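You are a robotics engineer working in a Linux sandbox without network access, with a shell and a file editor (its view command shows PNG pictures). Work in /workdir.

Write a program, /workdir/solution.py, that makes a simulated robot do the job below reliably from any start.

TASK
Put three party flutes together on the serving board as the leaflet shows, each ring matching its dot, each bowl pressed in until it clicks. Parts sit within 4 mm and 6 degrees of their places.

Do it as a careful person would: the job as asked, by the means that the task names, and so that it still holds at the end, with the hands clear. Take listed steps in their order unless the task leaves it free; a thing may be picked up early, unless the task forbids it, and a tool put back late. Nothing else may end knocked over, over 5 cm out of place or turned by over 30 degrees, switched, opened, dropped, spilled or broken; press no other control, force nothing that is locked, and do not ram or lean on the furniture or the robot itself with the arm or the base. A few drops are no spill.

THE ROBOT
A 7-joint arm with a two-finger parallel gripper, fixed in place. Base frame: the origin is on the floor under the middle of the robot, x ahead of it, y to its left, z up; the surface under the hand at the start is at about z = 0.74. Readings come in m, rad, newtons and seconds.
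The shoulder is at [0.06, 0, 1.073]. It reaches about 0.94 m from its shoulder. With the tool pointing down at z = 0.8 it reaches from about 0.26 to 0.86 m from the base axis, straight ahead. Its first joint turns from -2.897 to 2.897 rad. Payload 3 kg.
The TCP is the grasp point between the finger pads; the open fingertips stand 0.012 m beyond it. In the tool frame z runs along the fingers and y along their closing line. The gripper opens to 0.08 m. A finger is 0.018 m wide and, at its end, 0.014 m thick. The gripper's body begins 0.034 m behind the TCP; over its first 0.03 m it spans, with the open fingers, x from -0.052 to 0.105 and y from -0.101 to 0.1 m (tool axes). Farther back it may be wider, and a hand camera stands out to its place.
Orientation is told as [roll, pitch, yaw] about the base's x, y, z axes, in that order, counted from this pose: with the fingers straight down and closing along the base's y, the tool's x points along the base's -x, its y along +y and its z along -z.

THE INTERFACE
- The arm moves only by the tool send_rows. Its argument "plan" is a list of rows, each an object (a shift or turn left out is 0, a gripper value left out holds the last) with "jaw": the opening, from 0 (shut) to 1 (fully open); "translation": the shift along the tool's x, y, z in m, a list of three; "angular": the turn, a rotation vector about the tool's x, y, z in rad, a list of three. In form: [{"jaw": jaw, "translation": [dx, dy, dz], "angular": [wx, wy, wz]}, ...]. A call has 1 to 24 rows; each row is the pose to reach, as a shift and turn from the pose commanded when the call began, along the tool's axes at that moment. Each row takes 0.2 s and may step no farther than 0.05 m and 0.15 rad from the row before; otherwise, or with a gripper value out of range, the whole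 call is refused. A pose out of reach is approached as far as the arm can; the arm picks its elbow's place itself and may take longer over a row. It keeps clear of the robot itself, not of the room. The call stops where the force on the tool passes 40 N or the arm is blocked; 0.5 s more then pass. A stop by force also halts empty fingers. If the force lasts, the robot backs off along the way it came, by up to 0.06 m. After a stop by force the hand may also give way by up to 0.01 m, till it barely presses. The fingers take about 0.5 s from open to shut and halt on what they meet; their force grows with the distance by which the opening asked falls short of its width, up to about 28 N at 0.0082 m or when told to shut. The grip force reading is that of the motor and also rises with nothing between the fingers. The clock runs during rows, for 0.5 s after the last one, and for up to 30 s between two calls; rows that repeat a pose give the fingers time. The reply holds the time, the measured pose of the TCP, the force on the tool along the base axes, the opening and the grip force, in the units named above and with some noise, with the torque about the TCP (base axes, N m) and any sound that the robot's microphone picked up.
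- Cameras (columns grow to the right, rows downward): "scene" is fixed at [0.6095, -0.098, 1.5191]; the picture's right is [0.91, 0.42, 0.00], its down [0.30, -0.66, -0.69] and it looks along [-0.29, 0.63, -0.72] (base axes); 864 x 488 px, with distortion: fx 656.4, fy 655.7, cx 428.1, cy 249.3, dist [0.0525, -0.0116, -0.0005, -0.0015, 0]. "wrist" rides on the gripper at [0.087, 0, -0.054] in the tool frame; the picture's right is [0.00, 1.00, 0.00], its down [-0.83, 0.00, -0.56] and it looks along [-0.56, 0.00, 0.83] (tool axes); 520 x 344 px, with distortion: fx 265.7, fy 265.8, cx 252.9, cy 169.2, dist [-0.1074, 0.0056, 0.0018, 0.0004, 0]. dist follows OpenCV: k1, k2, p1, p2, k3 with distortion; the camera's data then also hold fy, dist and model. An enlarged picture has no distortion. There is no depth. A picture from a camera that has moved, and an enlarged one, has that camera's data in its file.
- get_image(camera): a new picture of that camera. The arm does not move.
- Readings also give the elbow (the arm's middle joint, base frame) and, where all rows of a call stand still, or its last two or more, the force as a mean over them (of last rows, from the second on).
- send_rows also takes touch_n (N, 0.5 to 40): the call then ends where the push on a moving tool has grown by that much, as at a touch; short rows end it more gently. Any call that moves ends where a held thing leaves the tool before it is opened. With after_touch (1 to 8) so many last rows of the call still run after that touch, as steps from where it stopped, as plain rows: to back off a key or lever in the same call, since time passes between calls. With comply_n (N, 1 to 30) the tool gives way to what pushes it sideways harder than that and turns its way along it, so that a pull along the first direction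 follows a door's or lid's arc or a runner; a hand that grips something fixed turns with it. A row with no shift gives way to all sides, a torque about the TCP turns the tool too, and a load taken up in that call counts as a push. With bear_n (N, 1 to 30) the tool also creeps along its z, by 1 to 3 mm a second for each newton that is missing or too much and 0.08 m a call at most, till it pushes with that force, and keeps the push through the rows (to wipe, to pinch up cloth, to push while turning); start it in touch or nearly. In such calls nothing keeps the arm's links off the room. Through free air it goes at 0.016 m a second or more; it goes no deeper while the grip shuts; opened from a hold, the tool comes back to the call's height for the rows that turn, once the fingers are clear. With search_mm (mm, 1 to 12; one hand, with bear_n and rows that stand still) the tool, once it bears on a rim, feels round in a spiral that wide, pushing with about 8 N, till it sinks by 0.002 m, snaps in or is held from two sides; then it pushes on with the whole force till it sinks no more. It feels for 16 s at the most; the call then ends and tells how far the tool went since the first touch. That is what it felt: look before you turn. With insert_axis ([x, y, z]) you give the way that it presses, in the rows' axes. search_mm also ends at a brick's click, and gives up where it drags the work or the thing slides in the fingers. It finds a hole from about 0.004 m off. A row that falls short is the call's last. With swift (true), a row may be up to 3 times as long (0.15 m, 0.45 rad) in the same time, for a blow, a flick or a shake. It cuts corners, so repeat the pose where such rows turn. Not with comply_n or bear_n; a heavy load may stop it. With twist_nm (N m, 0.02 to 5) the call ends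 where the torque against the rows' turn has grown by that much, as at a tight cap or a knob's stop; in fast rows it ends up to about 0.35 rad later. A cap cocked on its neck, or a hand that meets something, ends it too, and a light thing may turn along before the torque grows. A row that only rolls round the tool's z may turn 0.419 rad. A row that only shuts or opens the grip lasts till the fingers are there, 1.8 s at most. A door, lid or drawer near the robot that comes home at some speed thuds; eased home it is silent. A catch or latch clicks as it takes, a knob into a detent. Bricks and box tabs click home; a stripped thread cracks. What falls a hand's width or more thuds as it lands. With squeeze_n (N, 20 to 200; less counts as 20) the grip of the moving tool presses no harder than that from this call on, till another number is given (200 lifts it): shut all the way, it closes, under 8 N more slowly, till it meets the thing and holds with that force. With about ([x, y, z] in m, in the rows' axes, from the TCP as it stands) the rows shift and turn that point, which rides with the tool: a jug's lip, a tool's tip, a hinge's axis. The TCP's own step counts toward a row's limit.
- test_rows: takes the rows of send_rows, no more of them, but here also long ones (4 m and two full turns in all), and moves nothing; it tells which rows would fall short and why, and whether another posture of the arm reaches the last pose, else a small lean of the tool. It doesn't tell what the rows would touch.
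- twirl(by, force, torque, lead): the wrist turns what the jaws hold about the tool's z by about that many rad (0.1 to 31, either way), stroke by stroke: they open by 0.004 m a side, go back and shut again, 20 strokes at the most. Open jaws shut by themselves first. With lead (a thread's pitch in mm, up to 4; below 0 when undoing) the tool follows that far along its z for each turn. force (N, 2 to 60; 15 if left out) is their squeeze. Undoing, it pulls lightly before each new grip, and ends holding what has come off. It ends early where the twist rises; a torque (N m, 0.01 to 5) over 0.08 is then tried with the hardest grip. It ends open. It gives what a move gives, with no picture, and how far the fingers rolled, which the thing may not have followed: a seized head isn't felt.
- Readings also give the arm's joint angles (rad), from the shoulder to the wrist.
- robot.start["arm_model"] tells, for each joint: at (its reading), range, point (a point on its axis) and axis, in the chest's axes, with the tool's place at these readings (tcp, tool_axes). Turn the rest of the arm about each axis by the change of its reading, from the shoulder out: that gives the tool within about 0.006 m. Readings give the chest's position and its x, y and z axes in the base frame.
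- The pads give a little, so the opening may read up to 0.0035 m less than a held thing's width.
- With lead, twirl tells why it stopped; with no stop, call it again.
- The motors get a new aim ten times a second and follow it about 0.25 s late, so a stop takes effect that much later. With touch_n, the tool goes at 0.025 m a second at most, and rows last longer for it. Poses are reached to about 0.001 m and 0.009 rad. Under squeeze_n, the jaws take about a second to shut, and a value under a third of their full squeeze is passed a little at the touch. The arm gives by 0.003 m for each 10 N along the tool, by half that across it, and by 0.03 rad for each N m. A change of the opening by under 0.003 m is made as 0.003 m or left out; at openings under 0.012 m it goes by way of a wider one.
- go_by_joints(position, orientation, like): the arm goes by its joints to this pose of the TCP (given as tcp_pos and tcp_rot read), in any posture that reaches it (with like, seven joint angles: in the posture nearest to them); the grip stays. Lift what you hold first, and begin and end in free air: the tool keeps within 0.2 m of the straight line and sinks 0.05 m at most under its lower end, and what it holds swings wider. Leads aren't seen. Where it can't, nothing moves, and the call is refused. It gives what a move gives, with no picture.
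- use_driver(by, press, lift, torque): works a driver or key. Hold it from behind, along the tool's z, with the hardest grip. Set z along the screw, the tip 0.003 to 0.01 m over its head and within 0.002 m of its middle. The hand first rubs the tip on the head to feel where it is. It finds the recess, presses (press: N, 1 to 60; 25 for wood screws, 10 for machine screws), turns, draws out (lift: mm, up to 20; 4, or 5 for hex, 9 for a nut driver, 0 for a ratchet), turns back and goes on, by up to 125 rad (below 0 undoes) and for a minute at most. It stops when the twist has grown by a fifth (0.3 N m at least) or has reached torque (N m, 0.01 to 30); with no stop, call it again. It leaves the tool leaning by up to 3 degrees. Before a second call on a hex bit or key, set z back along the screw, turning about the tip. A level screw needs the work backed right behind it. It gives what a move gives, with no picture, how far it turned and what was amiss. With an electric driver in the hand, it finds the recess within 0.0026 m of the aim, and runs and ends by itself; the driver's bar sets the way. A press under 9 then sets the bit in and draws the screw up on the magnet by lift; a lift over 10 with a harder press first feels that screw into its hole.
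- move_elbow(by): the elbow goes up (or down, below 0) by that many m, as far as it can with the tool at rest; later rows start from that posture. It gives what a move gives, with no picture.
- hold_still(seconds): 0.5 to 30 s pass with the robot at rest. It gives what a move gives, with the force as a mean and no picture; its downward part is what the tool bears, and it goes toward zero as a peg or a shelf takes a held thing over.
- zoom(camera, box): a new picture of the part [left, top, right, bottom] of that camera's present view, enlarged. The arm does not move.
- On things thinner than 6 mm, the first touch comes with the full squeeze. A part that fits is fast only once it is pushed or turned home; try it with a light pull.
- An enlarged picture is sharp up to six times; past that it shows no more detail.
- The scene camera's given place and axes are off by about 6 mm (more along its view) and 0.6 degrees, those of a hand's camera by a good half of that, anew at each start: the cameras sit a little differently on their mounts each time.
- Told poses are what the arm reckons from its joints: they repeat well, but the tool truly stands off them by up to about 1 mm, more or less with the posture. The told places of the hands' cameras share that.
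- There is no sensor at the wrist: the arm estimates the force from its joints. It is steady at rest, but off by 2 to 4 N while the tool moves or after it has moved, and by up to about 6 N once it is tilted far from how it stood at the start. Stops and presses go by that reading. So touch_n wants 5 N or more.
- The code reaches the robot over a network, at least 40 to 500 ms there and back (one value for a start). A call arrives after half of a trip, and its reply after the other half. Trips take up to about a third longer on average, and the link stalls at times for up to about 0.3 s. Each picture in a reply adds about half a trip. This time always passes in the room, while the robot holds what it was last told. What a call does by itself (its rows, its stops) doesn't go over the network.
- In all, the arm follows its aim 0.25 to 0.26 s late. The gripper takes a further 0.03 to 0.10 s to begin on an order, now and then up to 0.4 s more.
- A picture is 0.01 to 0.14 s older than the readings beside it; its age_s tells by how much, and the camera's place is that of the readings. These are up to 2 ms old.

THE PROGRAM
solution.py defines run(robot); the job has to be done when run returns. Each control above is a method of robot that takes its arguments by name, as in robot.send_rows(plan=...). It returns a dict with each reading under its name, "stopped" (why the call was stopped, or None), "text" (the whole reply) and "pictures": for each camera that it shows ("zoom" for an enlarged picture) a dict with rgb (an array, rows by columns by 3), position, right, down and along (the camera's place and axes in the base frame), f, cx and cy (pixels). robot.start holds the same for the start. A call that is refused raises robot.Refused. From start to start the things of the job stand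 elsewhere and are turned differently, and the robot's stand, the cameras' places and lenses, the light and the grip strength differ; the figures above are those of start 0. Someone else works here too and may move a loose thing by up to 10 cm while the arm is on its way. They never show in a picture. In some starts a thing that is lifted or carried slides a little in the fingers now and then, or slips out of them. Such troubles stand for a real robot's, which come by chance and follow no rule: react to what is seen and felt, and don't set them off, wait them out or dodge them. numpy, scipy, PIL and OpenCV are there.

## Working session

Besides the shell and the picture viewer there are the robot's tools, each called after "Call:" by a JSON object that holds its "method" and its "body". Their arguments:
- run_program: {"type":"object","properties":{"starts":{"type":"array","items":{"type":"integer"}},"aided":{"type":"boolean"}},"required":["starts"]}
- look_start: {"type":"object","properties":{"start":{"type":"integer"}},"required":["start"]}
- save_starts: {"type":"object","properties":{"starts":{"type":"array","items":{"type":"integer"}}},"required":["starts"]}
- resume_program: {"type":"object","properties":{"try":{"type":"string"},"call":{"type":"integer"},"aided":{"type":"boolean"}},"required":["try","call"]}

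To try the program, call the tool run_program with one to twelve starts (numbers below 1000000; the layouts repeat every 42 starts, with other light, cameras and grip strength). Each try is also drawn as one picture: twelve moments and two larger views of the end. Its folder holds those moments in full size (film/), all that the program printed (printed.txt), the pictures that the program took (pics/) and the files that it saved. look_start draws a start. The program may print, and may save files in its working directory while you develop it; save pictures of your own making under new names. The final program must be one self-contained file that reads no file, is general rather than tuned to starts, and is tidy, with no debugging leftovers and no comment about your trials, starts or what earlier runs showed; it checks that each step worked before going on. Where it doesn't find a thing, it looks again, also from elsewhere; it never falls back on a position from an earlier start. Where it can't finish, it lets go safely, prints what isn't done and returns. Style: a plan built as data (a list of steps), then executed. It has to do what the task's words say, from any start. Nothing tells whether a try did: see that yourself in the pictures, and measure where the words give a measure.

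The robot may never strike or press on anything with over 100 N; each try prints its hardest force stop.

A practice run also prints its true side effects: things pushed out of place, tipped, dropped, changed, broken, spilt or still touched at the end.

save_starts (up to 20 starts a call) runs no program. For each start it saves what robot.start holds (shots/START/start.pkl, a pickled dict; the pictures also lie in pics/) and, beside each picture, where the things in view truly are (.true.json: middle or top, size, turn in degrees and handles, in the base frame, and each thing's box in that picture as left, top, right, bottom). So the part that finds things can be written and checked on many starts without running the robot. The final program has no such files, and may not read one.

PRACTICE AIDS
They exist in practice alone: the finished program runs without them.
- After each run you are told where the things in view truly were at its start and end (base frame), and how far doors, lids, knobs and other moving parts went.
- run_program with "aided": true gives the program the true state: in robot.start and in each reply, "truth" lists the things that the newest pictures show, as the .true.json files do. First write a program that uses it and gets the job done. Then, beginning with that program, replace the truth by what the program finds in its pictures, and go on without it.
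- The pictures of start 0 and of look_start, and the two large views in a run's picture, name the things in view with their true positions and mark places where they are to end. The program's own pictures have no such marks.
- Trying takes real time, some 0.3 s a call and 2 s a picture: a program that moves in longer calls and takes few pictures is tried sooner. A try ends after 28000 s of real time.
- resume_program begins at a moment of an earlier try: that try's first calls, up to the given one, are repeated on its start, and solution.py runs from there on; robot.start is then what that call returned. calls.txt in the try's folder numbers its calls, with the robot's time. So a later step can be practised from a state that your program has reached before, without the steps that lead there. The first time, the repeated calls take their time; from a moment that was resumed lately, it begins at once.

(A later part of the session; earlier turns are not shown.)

View /workdir/tmp/m1.png

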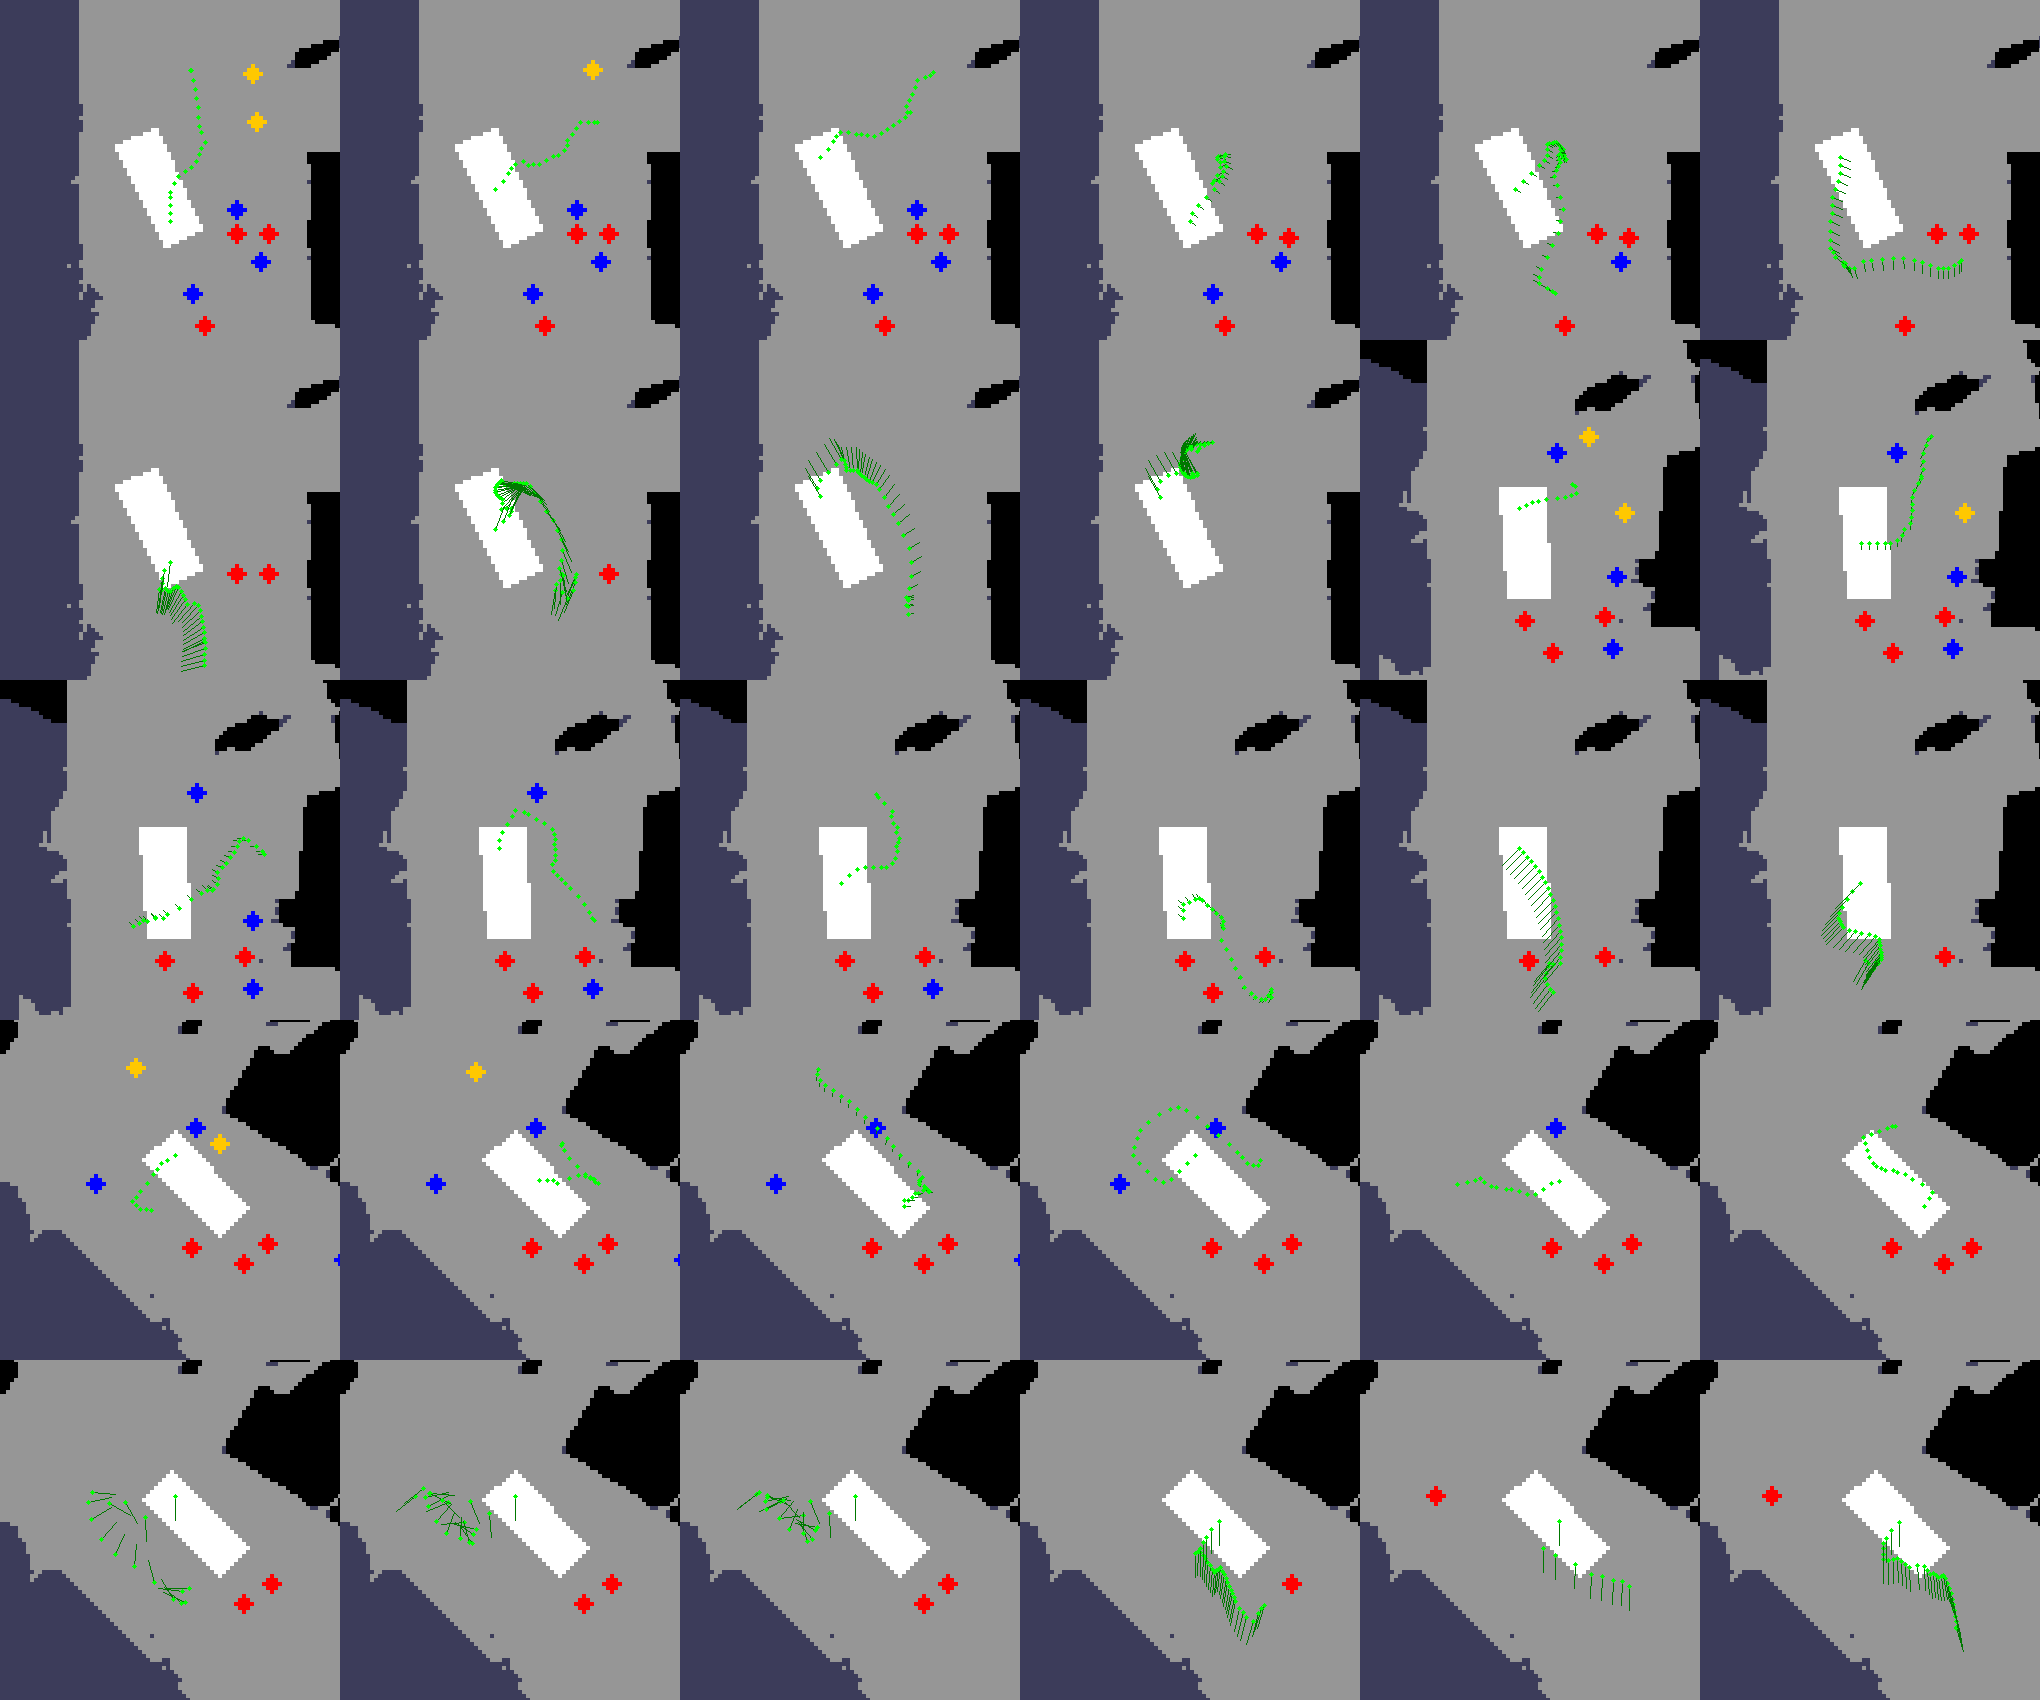

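```bash
cd /workdir && wc -l src/*.py && cat src/a_head.py src/b_view.py
```

```text
  241 src/a_head.py
  255 src/b_view.py
  155 src/c_arm.py
  196 src/d_room.py
  189 src/e_plan.py
  111 src/f_hand.py
  563 src/g_job.py
 1710 total
"""Put three party flutes together on the serving board.

The leaflet's order is kept: the feet go into the board's recesses, each ring goes
over the foot beside the dot of its colour, and the bowls, which stand upside down,
are taken from the side, turned over and pressed in until they click.

Lengths are in metres, angles in radians and forces in newtons.
"""
import heapq
import itertools
import warnings
from collections import Counter
from dataclasses import dataclass, replace
from functools import cached_property, lru_cache, partial
from typing import Callable

import cv2
import numpy as np
from scipy import ndimage
from scipy.optimize import least_squares
from scipy.spatial.transform import Rotation

UP = np.array([0.0, 0.0, 1.0])
FINGERS_DOWN = np.diag([-1.0, 1.0, -1.0])
COLOURS = ("red", "teal", "purple")


class Setback(Exception):
    """A step did not go as planned and has to be taken up again."""


# ---------------------------------------------------------------- geometry

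def unit(vector):
    return np.asarray(vector, float) / np.linalg.norm(vector)


def heading(angle):
    return np.array([np.cos(angle), np.sin(angle), 0.0])


def bearing(vector):
    return np.arctan2(vector[1], vector[0])


def full_circle(count):
    return np.linspace(-np.pi, np.pi, count, endpoint=False)


def turn(vector):
    return cv2.Rodrigues(np.asarray(vector, float))[0]


def turn_vector(matrix):
    return Rotation.from_matrix(matrix).as_rotvec()


def angle_between(a, b):
    return np.arctan2(np.linalg.norm(np.cross(a, b)), a @ b)


def square_to(axis):
    return unit(np.cross(axis, np.eye(3)[np.abs(axis).argmin()]))


def least_turn(a, b):
    """The smallest rotation that takes direction a to direction b."""
    about = np.cross(a, b)
    about = unit(about) if np.linalg.norm(about) > 1e-9 else square_to(a)
    return turn(about * angle_between(a, b))


def to_segment(points, a, b):
    share = np.clip((points - a) @ (b - a) / ((b - a) @ (b - a)), 0, 1)
    return np.linalg.norm(points - a - np.outer(share, b - a), axis=1)


def hull(points):
    return points[cv2.convexHull(points.astype(np.float32), returnPoints=False)[:, 0]]


def edge_normals(polygon):
    edges = np.roll(polygon, -1, axis=0) - polygon
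    return edges[:, ::-1] * [1, -1] / np.linalg.norm(edges, axis=1, keepdims=True)


def outside(polygons, points):
    """Signed distance of plane points from a union of convex polygons."""
    distances = []
    for polygon in polygons:
        normals = edge_normals(polygon)
        distances.append((points @ normals.T - (normals * polygon).sum(1)).max(1))
    return np.min(distances, axis=0)


def disc(radius):
    return cv2.getStructuringElement(cv2.MORPH_ELLIPSE, (2 * radius + 1,) * 2)


def paint(mask, polygon, value=1, grow=0):
    corners = np.round(np.clip(polygon, -2e4, 2e4)).astype(np.int32)
    cv2.fillConvexPoly(mask, corners, value)
    if grow:
        cv2.polylines(mask, [corners], True, value, int(2 * grow))


@dataclass(eq=False)
class Pose:
    """A frame: its origin, and its axes as columns."""
    place: np.ndarray
    axes: np.ndarray

    def out(self, points):
        return np.asarray(points) @ self.axes.T + self.place

    def into(self, points):
        return (np.asarray(points) - self.place) @ self.axes

    def inverse(self):
        return Pose(-self.place @ self.axes, self.axes.T)

    def shifted(self, by):
        return Pose(self.place + by, self.axes)

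    def line_to(self, goal, stride=0.04, swing=0.12):
        """Evenly spaced poses that lead from here to the goal."""
        shift, spin = goal.place - self.place, turn_vector(goal.axes @ self.axes.T)
        count = int(max(np.linalg.norm(shift) / stride, np.linalg.norm(spin) / swing)) + 1
        return [Pose(self.place + shift * share, turn(spin * share) @ self.axes)
                for share in np.arange(1, count + 1) / count]


# ---------------------------------------------------------------- the things of the job

class Shape:
    """A turned shape made of convex pieces, each a list of (height, radius) in mm."""

    def __init__(self, waist, *pieces):
        self.waist = waist / 1000          # height of the thickest place
        self.pieces = [np.array(piece) / 1000 for piece in pieces]
        self.length, self.radius = np.vstack(self.pieces).max(0)
        self.sections = [hull(np.vstack([piece, piece * [1, -1]])) for piece in self.pieces]


SHAPES = {
    "dot": Shape(0, [(0, 11), (0.1, 11)]),
    "foot": Shape(3, [(0, 28.5), (2.3, 28.5), (8.5, 7.9)], [(6, 7.9), (31.3, 7.9), (32, 7.2)]),
    "ring": Shape(5.5, [(0, 14.3), (1.2, 15.5), (9.8, 15.5), (11, 14.3)]),
    "bowl": Shape(45, [(0, 23), (12, 23.7), (30, 24), (50, 24), (60, 23.5), (70, 22), (80, 19.6),
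                       (90, 16), (100, 10.5), (107, 6)],
                  [(104, 5.3), (131, 5.3)],
                  [(130, 5.3), (136, 6.7), (140, 6.7)],
                  [(138, 3.75), (150.5, 3.75), (152, 2.3)]),
}
PARTS = {("foot", "gold"): 3, ("bowl", "pink"): 3, **{("ring", colour): 1 for colour in COLOURS}}
PIN_LENGTH = 0.012
RING_REST = 0.008                          # height of a ring's underside on its foot


@dataclass(eq=False)
class Thing:
    """A turned thing. A bowl's axis runs from its rim to its pin."""
    kind: str
    colour: str
    base: np.ndarray
    axis: np.ndarray

    @property
    def shape(self):
        return SHAPES[self.kind]

    @property
    def middle(self):
        return self.at(self.shape.waist)

    @property
    def sort(self):
        return self.kind, self.colour

    @property
    def standing(self):
        return self.axis[2] > 0.995

    def at(self, height):
        return self.base + height * self.axis

    def moved(self, by):
        return replace(self, base=by.out(self.base), axis=by.axes @ self.axis)

    def surface(self, count, girth=1.0):
        """Points round each convex piece."""
        across, angles = square_to(self.axis), full_circle(count)
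        circle = np.outer(np.cos(angles), across) + np.outer(np.sin(angles), np.cross(self.axis, across))
        return [np.vstack([self.at(height) + girth * radius * circle for height, radius in piece])
                for piece in self.shape.pieces]

    def distance(self, points):
        offsets = points - self.base
        heights = offsets @ self.axis
        radii = np.sqrt(np.maximum((offsets ** 2).sum(1) - heights ** 2, 0))
        return outside(self.shape.sections, np.column_stack([heights, radii]))


@dataclass(eq=False)
class Board:
    """The serving board. Its frame lies in the middle of its top, x along its length."""
    frame: Pose
    colours: tuple

    SIZE = np.array([0.270, 0.104, 0.018])
    PITCH, DOT_Y, RECESS_Y, RECESS_RADIUS, RECESS_DEPTH = 0.088, -0.037, 0.0105, 0.0293, 0.006

    def spot(self, colour, y, z=0.0):
        return self.frame.out([(self.colours.index(colour) - 1) * self.PITCH, y, z])

    @cached_property
    def dots(self):
        return [Thing("dot", colour, self.spot(colour, self.DOT_Y), UP) for colour in self.colours]

    def seat(self, kind, colour):
        """The part as it is to end at the dot of this colour."""
        floor = self.spot(colour, self.RECESS_Y, -self.RECESS_DEPTH)
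        if kind == "foot":
            return Thing(kind, "gold", floor, UP)
        if kind == "ring":
            return Thing(kind, colour, floor + RING_REST * UP, UP)
        rim = SHAPES["foot"].length + SHAPES["bowl"].length - PIN_LENGTH
        return Thing(kind, "pink", floor + rim * UP, -UP)

    def nudged(self, shift, angle):
        return replace(self, frame=Pose(self.frame.place + shift, turn(angle * UP) @ self.frame.axes))

    def corners(self):
        signs = np.array(list(itertools.product((-0.5, 0.5), (-0.5, 0.5), (-1, 0))))
        return self.frame.out(signs * self.SIZE)

    def distance(self, points):
        beyond = np.abs(self.frame.into(points) + UP * self.SIZE / 2) - self.SIZE / 2
        return np.linalg.norm(np.maximum(beyond, 0), axis=-1) + np.minimum(beyond.max(-1), 0)


# ---------------------------------------------------------------- seeing

# Hue, its tolerance (degrees), and the least and the greatest saturation.
TINTS = {"gold": (42, 11, 0.30, 1.1), "red": (1, 14, 0.42, 1.1), "teal": (183, 16, 0.28, 1.1),
         "purple": (269, 16, 0.25, 1.1), "pink": (2, 19, 0.11, 0.58)}
TINTED_GIRTH = 0.95                        # a bowl's clear wall mirrors at its very edge

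# How far a fit may shift a thing along x, y and z and turn it about them.
STANDING = (0.03, 0.03, 0, 0, 0, 0)
LYING = (0.03, 0.03, 0, 0, 0, 0.5)
ANYHOW = (0.02, 0.02, 0.02, 0.4, 0.4, 0.4)
SLID = (0.006, 0.002, 0.006, 0, 0, 0)
SWUNG = (0.006, 0.002, 0.006, 0, 0.1, 0)


class View:
    """A picture without lens distortion or colour cast, and the camera that took it."""

    def __init__(self, picture, mount):
        rgb = np.asarray(picture["rgb"], np.float32) / 255
        self.told = Pose(np.array(picture["position"]),
                         np.column_stack([picture[key] for key in ("right", "down", "along")]))
        self.remount(mount)
        self.focal, self.centre = picture["f"], np.array([picture["cx"], picture["cy"]])
        self.hidden = np.zeros(rgb.shape[:2], np.uint8)
        pixels = rgb[::3, ::3].reshape(-1, 3)
        pixels = pixels[(pixels.max(1) < 0.95) & (pixels.min(1) > np.maximum(0.12, 0.7 * pixels.max(1)))]
        if len(pixels) > 500:
            rgb = rgb / np.median(pixels / pixels.mean(1, keepdims=True), axis=0)
        if picture.get("dist") is not None:
            rgb = self.straighten(rgb, picture)
        self.rgb = cv2.GaussianBlur(rgb, (0, 0), 0.7)
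        self.hue, self.saturation, self.value = cv2.split(cv2.cvtColor(self.rgb, cv2.COLOR_RGB2HSV))
        self.masks = {}

    def straighten(self, rgb, picture, border=32):
        (cx, cy), (rows, columns) = self.centre, rgb.shape[:2]
        lens = np.array([[self.focal, 0, cx], [0, picture.get("fy", self.focal), cy], [0, 0, 1]])
        ideal = np.array([[self.focal, 0, cx + border], [0, self.focal, cy + border], [0, 0, 1]])
        x, y = cv2.initUndistortRectifyMap(lens, np.array(picture["dist"], float), None, ideal,
                                           (columns + 2 * border, rows + 2 * border), cv2.CV_32FC1)
        self.centre = self.centre + border
        self.hidden = ((x < 1) | (x > columns - 2) | (y < 1) | (y > rows - 2)).astype(np.uint8)
        return cv2.remap(rgb, x, y, cv2.INTER_LINEAR, borderMode=cv2.BORDER_REPLICATE)

    def remount(self, mount):
        """Correct the camera's told pose by a shift and a turn in its own axes."""
        self.camera = Pose(self.told.out(mount[:3]), self.told.axes @ turn(mount[3:]))

    def depth(self, points):
        return self.camera.into(points)[..., 2]

    def scale(self, point):
        """Pixels per metre at a point."""
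        return self.focal / max(self.depth(point), 0.02)

    def project(self, points):
        local = self.camera.into(points)
        return self.centre + self.focal * local[..., :2] / np.maximum(local[..., 2:], 0.005)

    def rays(self, pixels):
        return (np.asarray(pixels) - self.centre) / self.focal @ self.camera.axes[:, :2].T + self.camera.axes[:, 2]

    def on_level(self, pixels, height):
        """Where the rays through pixels meet a level plane."""
        rays = self.rays(pixels)
        return self.camera.place + rays * (height - self.camera.place[2]) / np.minimum(rays[..., 2:], -1e-3)

    def sample(self, image, pixels, beyond=0):
        return ndimage.map_coordinates(image, [pixels[..., 1], pixels[..., 0]], np.float32, 1, cval=beyond)

    def shows(self, pixels):
        return self.sample(self.hidden, pixels, beyond=1) < 0.5

    def hide(self, boxes, balls):
        """Mark the pixels that the robot covers."""
        for corners in boxes:
            if self.depth(corners).min() > 0.02:
                paint(self.hidden, hull(self.project(corners)), grow=3)
        for *centre, radius in balls:
            if self.depth(centre) > 3 * radius:
                pixel = np.round(self.project(centre)).astype(int).tolist()
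                cv2.circle(self.hidden, pixel, int((radius + 0.015) * self.scale(centre)), 1, -1)

    def mask(self, colour, lax=False):
        """The pixels of a colour; if lax, also where it is washed out, and with a bowl's gilt rim."""
        if (colour, lax) not in self.masks:
            hue, tolerance, least, most = TINTS[colour]
            mask = ((np.abs((self.hue - hue + 180) % 360 - 180) < tolerance) & (self.value > 0.08)
                    & (self.saturation > (min(least, 0.25) if lax else least)) & (self.saturation < most))
            if lax and colour == "pink":
                mask |= (self.hue < 53) & (self.saturation > 0.3)
            self.masks[colour, lax] = mask.astype(np.uint8)
        return self.masks[colour, lax]

    def plain(self, grey):
        """Pixels that look like bare table of the given brightness."""
        shade = np.log(cv2.GaussianBlur(self.value, (0, 0), 1.0) / grey + 1e-3)
        even = cv2.morphologyEx(shade, cv2.MORPH_GRADIENT, disc(1)) < 0.14
        return ((self.saturation < 0.11) & (shade > -0.75) & (shade < 0.36) & even).astype(np.uint8)

    def outlines(self, thing):
        girth = TINTED_GIRTH if thing.kind == "bowl" else 1.0
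        return [hull(self.project(points)) for points in thing.surface(48, girth)]

    def cover(self, things, grow=0.0):
        mask = np.zeros_like(self.hidden)
        for thing in things:
            if self.depth(thing.middle) > 0.03:
                for polygon in self.outlines(thing):
                    paint(mask, polygon, grow=np.ceil(grow * self.scale(thing.middle)))
        return mask

    def presence(self, thing):
        """The share of a thing's picture that is not blank, or None where too little of it shows."""
        if self.shows(self.project(np.vstack(thing.surface(8)))).mean() < 0.7:
            return None
        covered = self.cover([thing]) > self.hidden
        if covered.sum() < 20:
            return None
        return np.mean((self.saturation[covered] > 0.1) | (self.value[covered] < 0.2))

    def rim(self, thing, count=140):
        """Pixels along a thing's expected outline, with their outward normals."""
        polygons = self.outlines(thing)
        spacing = sum(cv2.arcLength(polygon.astype(np.float32), True) for polygon in polygons) / count
        pixels, normals = [], []
        for polygon in polygons:
            closed = np.vstack([polygon, polygon[:1]])
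            run_up = np.r_[0, np.cumsum(np.linalg.norm(np.diff(closed, axis=0), axis=1))]
            marks = np.arange(0, run_up[-1] - 1e-6, spacing)
            pixels.append(np.column_stack([np.interp(marks, run_up, column) for column in closed.T]))
            normals.append(edge_normals(polygon)[np.searchsorted(run_up, marks, "right") - 1])
        pixels, normals = np.vstack(pixels), np.vstack(normals)
        outer = outside(polygons, pixels) > -0.2
        return pixels[outer], normals[outer]

    def edges(self, thing, reach):
        """Where the thing's colour ends near its expected outline, and how much of that outline shows."""
        pixels, normals = self.rim(thing)
        shown = self.shows(pixels)
        pixels, normals = pixels[shown], normals[shown]
        if len(pixels) < 8:
            return np.zeros((0, 2)), len(shown)
        span = max(reach * self.scale(thing.middle), 3.0)
        steps = np.arange(-span - 2, span + 2.1, 0.5)
        lines = pixels[:, None] + steps[:, None] * normals[:, None]
        tinted = self.sample(self.mask(thing.colour, lax=True), lines)
        colours = np.stack([self.sample(channel, lines) for channel in cv2.split(self.rgb)], axis=-1)
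        contrast = np.linalg.norm(ndimage.gaussian_filter1d(colours, 1.0, axis=1, order=1), axis=-1)
        ending = -ndimage.gaussian_filter1d(tinted, 4.0, axis=1, order=1, mode="nearest")
        fitting = (ending > 0.045) & self.shows(lines) & (np.abs(steps) <= span)
        merit = fitting * np.sqrt(contrast) * (np.abs(ending) / (1 + (steps / span) ** 2)) ** 0.3
        rows = np.flatnonzero(fitting.any(1))
        best = merit[rows].argmax(1)
        before, peak, after = (contrast[rows, best + k] for k in (-1, 0, 1))
        fine = np.clip(0.5 * (after - before) / np.maximum(2 * peak - before - after, 1e-6), -1.5, 1.5)
        return pixels[rows] + (steps[best] + 0.5 * fine)[:, None] * normals[rows], max(shown.sum(), 0.3 * len(shown))

    def misfit(self, thing, edges):
        """Distances of edge pixels from the thing's outline, in units of what a good fit leaves."""
        leeway = 0.0007 if thing.kind == "bowl" else 0.0003
        return outside(self.outlines(thing), edges) / max(0.5, leeway * self.scale(thing.middle))

    def support(self, thing):
        """The share of the thing's expected outline that the picture bears out."""
        edges, expected = self.edges(thing, 0.003)
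        return np.sum(np.abs(self.misfit(thing, edges)) < 3) / expected

    def spill(self, thing, others):
        """The share of the thing's outline beyond which a like colour goes on, other things apart."""
        pixels, normals = self.rim(thing)
        pixels = pixels + (3 + 0.003 * self.scale(thing.middle)) * normals
        hue, tolerance, least, _ = TINTS[thing.colour]
        like = (np.abs((self.hue - hue + 180) % 360 - 180) < tolerance + 10) & (self.saturation > 0.8 * least)
        return self.sample(like & ~self.hidden & ~self.cover(others, 0.003), pixels).mean()

    def blobs(self, mask, least):
        """The middles and half widths of the thick places in a mask, thickest first."""
        thickness = cv2.distanceTransform(mask, cv2.DIST_L2, 5)
        for _ in range(25):
            _, half_width, _, pixel = cv2.minMaxLoc(thickness)
            if half_width < least:
                return
            yield np.array(pixel, float), half_width
            cv2.circle(thickness, pixel, int(1.8 * half_width) + 1, 0, -1)


def soften(misfit):
    """Residuals that give stray edge pixels little say."""
    return np.sign(misfit) * np.sqrt(np.log1p(misfit ** 2))


def adjust(views, build, count, reaches):
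    """The values, each of spread 1, for which the things build(values) lie on their pictured outlines."""
    values = np.zeros(count)
    for reach in reaches:
        found = [(view, index, view.edges(thing, reach)[0])
                 for index, thing in enumerate(build(values)) for view in views]

        def residuals(trial):
            things, slack = build(trial), reach / reaches[-1]
            return np.concatenate([trial / slack] + [soften(view.misfit(things[index], edges) / slack)
                                                     for view, index, edges in found if len(edges)])

        def slopes(trial):
            here = residuals(trial)
            return np.column_stack([(residuals(trial + step) - here) / 1e-3 for step in 1e-3 * np.eye(count)])

        values = least_squares(residuals, values, slopes, method="lm", max_nfev=10, ftol=1e-3).x
    return values


def fit(views, thing, freedom, axes=np.eye(3), reaches=(0.012, 0.005, 0.002)):
    """The thing, moved within the given freedom (along the given axes) onto its pictured outline."""
    freedom = np.array(freedom, float)
    free = np.flatnonzero(freedom)

    def build(values):
        change = np.zeros(6)
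        change[free] = values * freedom[free]
        spin = turn(axes @ change[3:])
        return [thing.moved(Pose(thing.middle + axes @ change[:3] - spin @ thing.middle, spin))]

    return build(adjust(views, build, len(free), reaches))[0]


def fit_board(views, board, shift=0.01, angle=0.1):
    def build(values):
        return board.nudged(np.r_[shift * values[:2], 0], angle * values[2])

    return build(adjust(views, lambda values: build(values).dots, 3, (0.008, 0.002)))


def find_board(view, top):
    """The board in a view: three evenly spaced dots in a row with dark recesses beside them."""
    spots = []
    for colour in COLOURS:
        seen = [(view.on_level(pixel, top), size) for pixel, size in view.blobs(view.mask(colour), 1.5)]
        spots.append([spot for spot, size in seen if 0.3 < size / view.scale(spot) / SHAPES["dot"].radius < 1.5])
    for trio in itertools.product(*spots):
        for order in itertools.permutations(range(3)):
            first, middle, last = (trio[index] for index in order)
            if (abs(np.linalg.norm(last - first) - 2 * Board.PITCH) > 0.014
                    or np.linalg.norm((first + last) / 2 - middle) > 0.008):
                continue
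            axes = turn(bearing(last - first) * UP)
            board = Board(Pose(middle - Board.DOT_Y * axes[:, 1], axes), tuple(COLOURS[index] for index in order))
            row = board.frame.out([[k * Board.PITCH / 2, Board.RECESS_Y, 0] for k in range(-2, 3)])
            whiteness = view.sample(view.rgb.min(2), view.project(row))
            if whiteness[1::2].mean() > 1.3 * whiteness[::2].mean():
                return fit_board([view], board)
    return None
```

```bash
cd /workdir && cat src/c_arm.py src/d_room.py
```

```text
# ---------------------------------------------------------------- the arm's model

OPEN = 0.08
LENS = np.array([0.087, 0.0, -0.054])      # the wrist camera in the tool frame
LENS_SLANT = 0.598                         # between the camera's view and the tool's z
POST = np.array([[-0.175, 0.16, 0.7], [-0.175, 0.16, 1.7]])     # on the robot's own stand

# The hand as boxes in the tool frame: the ranges of x, y and z.
HAND = [((-0.025, 0.025), (-0.102, 0.102), (-0.060, -0.034)),
        ((-0.032, 0.032), (-0.104, 0.104), (-0.140, -0.060)),
        ((-0.052, -0.028), (-0.018, 0.018), (-0.082, -0.041)),
        ((0.030, 0.072), (-0.006, 0.006), (-0.100, -0.068)),
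        ((0.070, 0.105), (-0.015, 0.015), (-0.077, -0.040))]
WRIST = np.array([[0, 0, z, 0.048] for z in np.linspace(-0.25, -0.125, 6)])


def hand_boxes(opening):
    boxes = list(HAND)
    for side in (-1, 1):
        for half_width, inner, outer, z in ((0.009, 0, 0.015, (-0.007, 0.012)),
                                            (0.0105, 0.008, 0.027, (-0.034, -0.007))):
            y = (side * (opening / 2 + inner), side * (opening / 2 + outer))
            boxes.append(((-half_width, half_width), y, z))
    return boxes


@lru_cache(maxsize=32)
def hand_skin(opening):
    """Points about a centimetre apart all over the hand, in the tool frame."""
    skin = []
    for box in hand_boxes(opening):
        lines = [np.linspace(a, b, int(abs(b - a) / 0.013) + 2) for a, b in box]
        lattice = np.stack(np.meshgrid(*lines, indexing="ij"), axis=-1)
        on_skin = np.ones(lattice.shape[:3], bool)
        on_skin[1:-1, 1:-1, 1:-1] = False
        skin.append(lattice[on_skin])
    return np.vstack(skin)


def hand_balls(pose, opening, held=None):
    """The hand and what it holds as rows of (x, y, z, radius)."""
    points = np.vstack([hand_skin(round(opening, 3))] + (held.surface(10) if held else []))
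    balls = np.vstack([np.pad(points, ((0, 0), (0, 1))), WRIST])
    return np.column_stack([pose.out(balls[:, :3]), balls[:, 3]])


def turns(axis, angles):
    return Rotation.from_rotvec(np.outer(angles, axis)).as_matrix()


def angle_about(axis, a, b):
    return np.arctan2(np.cross(a, b) @ axis, (a * b).sum(-1) - (a @ axis) * (b @ axis))


def two_turns(first, second, a, b, branch):
    """Angles x and y with turn(x * first) @ turn(y * second) @ a = b, and where they exist."""
    cosine, normal = first @ second, np.cross(first, second)
    u = (b @ first - cosine * (a @ second)) / (1 - cosine ** 2)
    v = (a @ second - cosine * (b @ first)) / (1 - cosine ** 2)
    rest = ((a * a).sum(-1) - u ** 2 - v ** 2 - 2 * u * v * cosine) / (normal @ normal)
    between = np.outer(u, first) + np.outer(v, second) + np.outer(branch * np.sqrt(rest.clip(0)), normal)
    return angle_about(first, between, b), angle_about(second, a, between), rest > 0


class Arm:
    """The arm's kinematics and bulk."""

    def __init__(self, start):
        model = start["arm_model"]
        chest = Pose(np.array(start["chest position"]), np.array(start["chest axes"]).T)
        self.zero = np.array(model["at"])
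        self.low, self.high = np.array(model["range"]).T
        self.low[3] = max(self.low[3], 0.5)        # the elbow is not to be stretched,
        self.high[5] = min(self.high[5], 2.4)      # nor the hand folded onto the forearm
        self.points = chest.out(model["point"])
        self.axes = np.array([unit(chest.axes @ axis) for axis in model["axis"]])
        self.rest = Pose(chest.out(model["tcp"]), turn(turn_vector(chest.axes @ np.array(model["tool_axes"]).T)))
        shoulder, _, upper, elbow, wrist = self.points[:5]
        hinge, along, side = self.axes[3:6]
        self.links = [(2, np.linspace(shoulder, upper, 5)[2:], 0.07),
                      (3, np.linspace(elbow - 0.055 * hinge, elbow + 0.055 * hinge, 2), 0.07),
                      (4, np.linspace(wrist - 0.3 * along, wrist, 7), 0.06),
                      (4, np.linspace(wrist - 0.18 * along, wrist, 5) + 0.075 * side, 0.058)]

    def frames(self, joints):
        """How each link has moved from where the model was told."""
        frames, frame = [], Pose(np.zeros(3), np.eye(3))
        for point, axis, angle in zip(self.points, self.axes, joints - self.zero):
            spin = turn(axis * angle)
            frame = Pose(frame.out(point - spin @ point), frame.axes @ spin)
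            frames.append(frame)
        return frames

    def tool(self, joints):
        last = self.frames(joints)[-1]
        return Pose(last.out(self.rest.place), last.axes @ self.rest.axes)

    def balls(self, joints):
        frames = self.frames(joints)
        return np.vstack([np.column_stack([frames[link].out(centres), np.full(len(centres), radius)])
                          for link, centres, radius in self.links])

    def leeway(self, joints):
        return np.minimum(joints - self.low, self.high - joints)

    def own_gap(self, joints, hand):
        """How far the hand and the forearm keep from the rest of the robot."""
        links, shoulder = self.balls(joints), self.points[0]
        upper = self.frames(joints)[2].out(self.points[2])
        tests = [(np.vstack([hand, links[-9:]]), shoulder - 0.3 * UP, shoulder, 0.13),
                 (hand, shoulder, upper, 0.09),
                 (np.vstack([hand, links]), *POST, 0.04)]
        return min((to_segment(balls[:, :3], a, b) - balls[:, 3]).min() - radius for balls, a, b, radius in tests)

    def postures(self, pose):
        """The joint angles that reach a pose, solved for a sweep of the last joint."""
        sweep = np.linspace(self.low[6], self.high[6], 100) - self.zero[6]
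        d7, wrist_branch, shoulder_branch = (grid.ravel() for grid in np.meshgrid(sweep, (-1, 1), (-1, 1)))
        axes, (shoulder, _, _, elbow, wrist, _, flange) = self.axes, self.points
        whole = pose.axes @ self.rest.axes.T
        six = whole @ turns(axes[6], -d7)
        back = shoulder - pose.place - whole @ (flange - self.rest.place) - six @ (wrist - flange)
        fore, upper = wrist - elbow, shoulder - elbow
        cosine = (fore @ fore + upper @ upper - (back ** 2).sum(1)) / (2 * np.sqrt((fore @ fore) * (upper @ upper)))
        d4 = angle_about(axes[3], fore, upper) - np.arccos(cosine.clip(-1, 1))
        d5, d6, solved = two_turns(axes[4], axes[5], np.einsum("nji,nj->ni", six, back),
                                   turns(axes[3], -d4) @ upper - fore, wrist_branch)
        three = six @ turns(axes[5], -d6) @ turns(axes[4], -d5) @ turns(axes[3], -d4)
        d1, d2, _ = two_turns(axes[0], axes[1], axes[2], three @ axes[2], shoulder_branch)
        d3 = angle_about(axes[2], axes[3], turns(axes[1], -d2) @ turns(axes[0], -d1) @ three @ axes[3])
        middle = (self.low + self.high) / 2
        joints = self.zero + np.column_stack([d1, d2, d3, d4, d5, d6, d7])
        joints = (joints - middle + np.pi) % (2 * np.pi) - np.pi + middle
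        return joints[solved & (np.abs(cosine) < 1) & (self.leeway(joints).min(1) > 0.08)]

    def follow(self, joints, poses):
        """The postures along these poses when the joints move as little as they can, as far as they get."""
        path = []
        for pose in poses:
            for _ in range(8):
                frames = self.frames(joints)
                place = frames[-1].out(self.rest.place)
                miss = np.r_[pose.place - place, turn_vector(pose.axes @ (frames[-1].axes @ self.rest.axes).T)]
                if np.abs(miss).max() < 3e-4:
                    break
                axes = np.array([frame.axes @ axis for frame, axis in zip(frames, self.axes)])
                levers = place - np.array([frame.out(point) for frame, point in zip(frames, self.points)])
                rates = np.hstack([np.cross(axes, levers), axes])
                joints = joints + rates @ np.linalg.solve(rates.T @ rates + 1e-5 * np.eye(6), miss)
            if np.abs(miss).max() >= 3e-4 or self.leeway(joints).min() < 0.03:
                break
            path.append(joints)
        return path


# ---------------------------------------------------------------- what is known of the table

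CELL = 0.01
GRID = np.stack(np.meshgrid(*[np.arange(-1.3, 1.3, CELL)] * 2, [0.0]), axis=-1)[:, :, 0]
CLUTTER_HEIGHT = 0.29                      # taken for all that is not seen to be bare table
REACH = 0.97
FARTHEST_MOVE = 0.13                       # of a thing that someone else puts elsewhere


class Room:
    """The board, the parts, and where the table is free."""

    def __init__(self, scene):
        self.table = 0.74
        self.scene_camera = scene.camera.place
        self.centre = scene.on_level(scene.centre, self.table)
        self.board = None
        self.loose = []
        self.seated = set()
        self.mistaken = []                 # sightings that a closer look did not bear out
        self.in_scene = set()              # things that the scene camera has shown
        self.bare = np.zeros(GRID.shape[:2], bool)
        self.to_clutter = self.to_brink = np.full(GRID.shape[:2], -1.0)

    @property
    def seats(self):
        return [self.board.seat(*step) for step in sorted(self.seated)]

    def parts(self, sort):
        return [thing for thing in self.loose if thing.sort == sort]

    def missing(self, held):
        known = [thing.sort for thing in self.loose + self.seats + [held] if thing]
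        return [sort for sort, count in PARTS.items() if known.count(sort) < count]

    def remember(self, thing):
        self.loose = [other for other in self.loose if other.sort != thing.sort
                      or np.linalg.norm(other.middle - thing.middle) > 1.6 * thing.shape.radius] + [thing]

    def forget(self, thing):
        self.loose = [other for other in self.loose if other is not thing]

    def at_rest(self, thing):
        """The thing as it would come to rest on the bare table from this pose."""
        lying = thing.kind == "bowl" and thing.axis[2] < 0.9
        axis = heading(bearing(thing.axis)) if lying else UP
        middle = np.r_[thing.middle[:2], self.table + (thing.shape.radius if lying else thing.shape.waist)]
        return replace(thing, base=middle - thing.shape.waist * axis, axis=axis)

    def plain(self, view):
        """The pixels of a view that show bare table."""
        cells = GRID + self.table * UP
        likely = (np.linalg.norm(cells - self.centre, axis=-1) < 0.5) & (self.bare if self.bare.any() else
                                                                         np.abs(np.linalg.norm(GRID, axis=-1) - 0.62) < 0.15)
        pixels = view.project(cells[likely])
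        pixels = pixels[view.shows(pixels)]
        greys = view.sample(view.value, pixels) if len(pixels) > 50 else view.value
        return view.plain(np.percentile(greys, 45))

    def chart(self, view):
        """Add to the map the bare table that a view shows joined to what is known of it."""
        cells = GRID + self.table * UP
        for thing in self.loose:
            top = thing.at(thing.shape.length) + 1e-6
            nearness = to_segment(GRID.reshape(-1, 3)[:, :2], thing.base[:2], top[:2]).reshape(self.bare.shape)
            self.bare |= nearness < thing.shape.radius + 0.018
        if self.board:
            self.bare |= self.board.distance(cells) < 0.03
        count, patches = cv2.connectedComponents(self.plain(view) & ~view.hidden, connectivity=4)
        steep = view.camera.place[2] - self.table > 0.42 * np.linalg.norm(cells - view.camera.place, axis=-1)
        pixels = view.project(cells)
        labels = ndimage.map_coordinates(patches, [pixels[..., 1], pixels[..., 0]], order=0) * steep
        joined = np.bincount(labels[self.bare], minlength=count) > 12
        self.bare |= joined[labels] & (labels > 0)

    def measure_room(self):
        """Work out how far each cell is from unknown things, and from those or the table's edge."""
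        table = ndimage.binary_opening(self.bare, iterations=2)
        radii = np.linalg.norm(GRID, axis=-1)
        sectors = np.degrees(np.arctan2(GRID[..., 1], GRID[..., 0]) + np.pi).astype(int) // 2
        edge = np.full(sectors.max() + 1, 0.6)
        np.minimum.at(edge, sectors[table], radii[table])
        clutter = ndimage.binary_opening(~self.bare & (radii > edge[sectors]), np.ones((3, 3)), border_value=1)
        distance = ndimage.distance_transform_edt
        self.to_clutter = CELL * (distance(~clutter) - distance(clutter))
        self.to_brink = CELL * distance(~clutter & (radii > edge[sectors]))

    @staticmethod
    def read(chart, points):
        cells = (points - GRID[0, 0]) / CELL
        return ndimage.map_coordinates(chart, [cells[..., 1], cells[..., 0]], order=1, mode="nearest")

    def sideroom(self):
        """A function that tells roughly how much level room balls have when they are shifted in many ways."""
        relief = np.where(self.to_clutter < 0, self.table + CLUTTER_HEIGHT, 0).astype(np.float32)
        solids = [np.vstack(thing.surface(12)) for thing in self.loose + self.seats]
        for points in sorted(solids + ([self.board.corners()] if self.board else []), key=lambda p: p[:, 2].max()):
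            paint(relief, hull((points - GRID[0, 0])[:, :2] / CELL), round(points[:, 2].max(), 3))
        tops = np.unique(relief[relief > 0])
        tiers = np.array([CELL * ndimage.distance_transform_edt(relief < top) for top in tops] + [relief * 0 + 1])

        def room(balls, shifts):
            cells = np.rint((balls[:, :2] + shifts[..., None, :2] - GRID[0, 0, :2]) / CELL).astype(int)
            cells = cells.clip(0, len(GRID) - 1)
            tier = np.searchsorted(tops, balls[:, 2] - balls[:, 3] - 0.015)
            return tiers[tier, cells[..., 1], cells[..., 0]] - balls[:, 3]

        return room

    def gaps(self, balls):
        """How much room these balls leave, beyond the least that is needed: to clutter, then to each known thing."""
        points, radii = balls[:, :3], balls[:, 3]
        heights = points[:, 2] - self.table
        gaps = [(np.maximum(self.read(self.to_clutter, points), heights - CLUTTER_HEIGHT) - radii).min(),
                (heights - radii).min() - 0.001,
                (np.linalg.norm(points - self.scene_camera, axis=1) - radii).min() - 0.05]
        if self.board:
            gaps.append((self.board.distance(points) - radii).min() - 0.002)
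        for thing in self.loose + self.seats:
            rough = to_segment(points, thing.base, thing.at(thing.shape.length)) - radii - thing.shape.radius
            near = rough < 0.04
            gaps.append((thing.distance(points[near]) - radii[near]).min() - 0.004 if near.any() else rough.min())
        return np.array(gaps)

    def free_spots(self, near):
        """Roomy places on the table, the best first."""
        cells = GRID[::3, ::3].reshape(-1, 3) + self.table * UP
        room = np.minimum(self.read(self.to_brink, cells), self.board.distance(cells))
        for thing in self.loose:
            room = np.minimum(room, thing.distance(cells))
        cost = (np.linalg.norm((cells - near)[:, :2], axis=1) - 6 * np.minimum(room, 0.15)
                + 2 * np.abs(np.linalg.norm(cells[:, :2], axis=1) - 0.6))
        return [cells[index] for index in np.argsort(cost)[:12:3] if room[index] > 0.05]

    def gone(self, view, things, fixed):
        """Those of the things whose places a view shows empty. The fixed camera may never have shown some."""
        absent = []
        for thing in things:
            presence = view.presence(thing)
            if presence is None:
                continue
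            if fixed and presence > 0.65:
                self.in_scene.add(thing)
            if presence < 0.4 and (thing in self.in_scene or not fixed):
                absent.append(thing)
        return absent

    def suspects(self, view, sort, known):
        """Pixels where a part of this sort may lie on the table or the board, besides the known things."""
        shape = SHAPES[sort[0]]
        ground = self.plain(view)
        if self.board:
            paint(ground, hull(view.project(self.board.corners())), grow=2)
        alike = [thing for thing in known if thing.colour == sort[1] or {thing.colour, sort[1]} == {"red", "pink"}]
        mask = view.mask(sort[1]) & ~view.hidden & ~view.cover(alike, 0.002)
        mask = ndimage.binary_fill_holes(cv2.morphologyEx(mask, cv2.MORPH_CLOSE, disc(1))).astype(np.uint8)
        around = np.array([heading(angle)[:2] for angle in full_circle(24)])
        for pixel, half_width in view.blobs(mask, 2):
            place = view.on_level(pixel, self.table + shape.waist)
            radius = shape.radius * view.scale(place)
            if (0.35 < half_width / radius < 2.2 and np.linalg.norm(place[:2]) < REACH
                    and view.sample(ground, pixel + (1.8 * radius + 3) * around).mean() > 0.25):
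                yield pixel

    def detect(self, view, sort, known):
        """The parts of a sort that stand upright on the table in a view."""
        found = []
        for pixel in self.suspects(view, sort, known):
            if any(outside(view.outlines(thing), pixel[None])[0] < 0 for thing in found):
                continue
            waist = SHAPES[sort[0]].waist
            thing = fit([view], Thing(*sort, view.on_level(pixel, self.table + waist) - waist * UP, UP), STANDING)
            on_board = self.board and self.board.distance(thing.base) < 0.6 * thing.shape.radius
            ruled_out = any(other.sort == sort and np.linalg.norm(other.base - thing.base) < 0.012
                            for other in found + self.mistaken)
            if (not on_board and not ruled_out and view.support(thing) > 0.62 and view.presence(thing)
                    and view.spill(thing, known + self.loose) < (0.3 if thing.kind == "bowl" else 0.12)):
                found.append(thing)
        return found

    def observe(self, view, held=None, fixed=False):
        """Bring the list of loose parts up to date with a view; tell whether any of them has moved."""
        gone = self.gone(view, self.loose, fixed)
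        self.loose = [thing for thing in self.loose if thing not in gone]
        known = self.seats + [thing for thing in self.loose if not thing.standing] + ([held] if held else [])
        changed = bool(gone)
        for sort in self.missing(held) if fixed else PARTS:
            for thing in self.detect(view, sort, known + (self.board.dots if self.board else [])):
                apart = min((np.linalg.norm(other.base - thing.base) for other in self.parts(sort)), default=np.inf)
                new = apart > 0.012 and (apart < FARTHEST_MOVE or sort in self.missing(held))
                if new or apart <= 0.012 and not fixed:
                    self.remember(thing)
                changed |= new
        return changed
```

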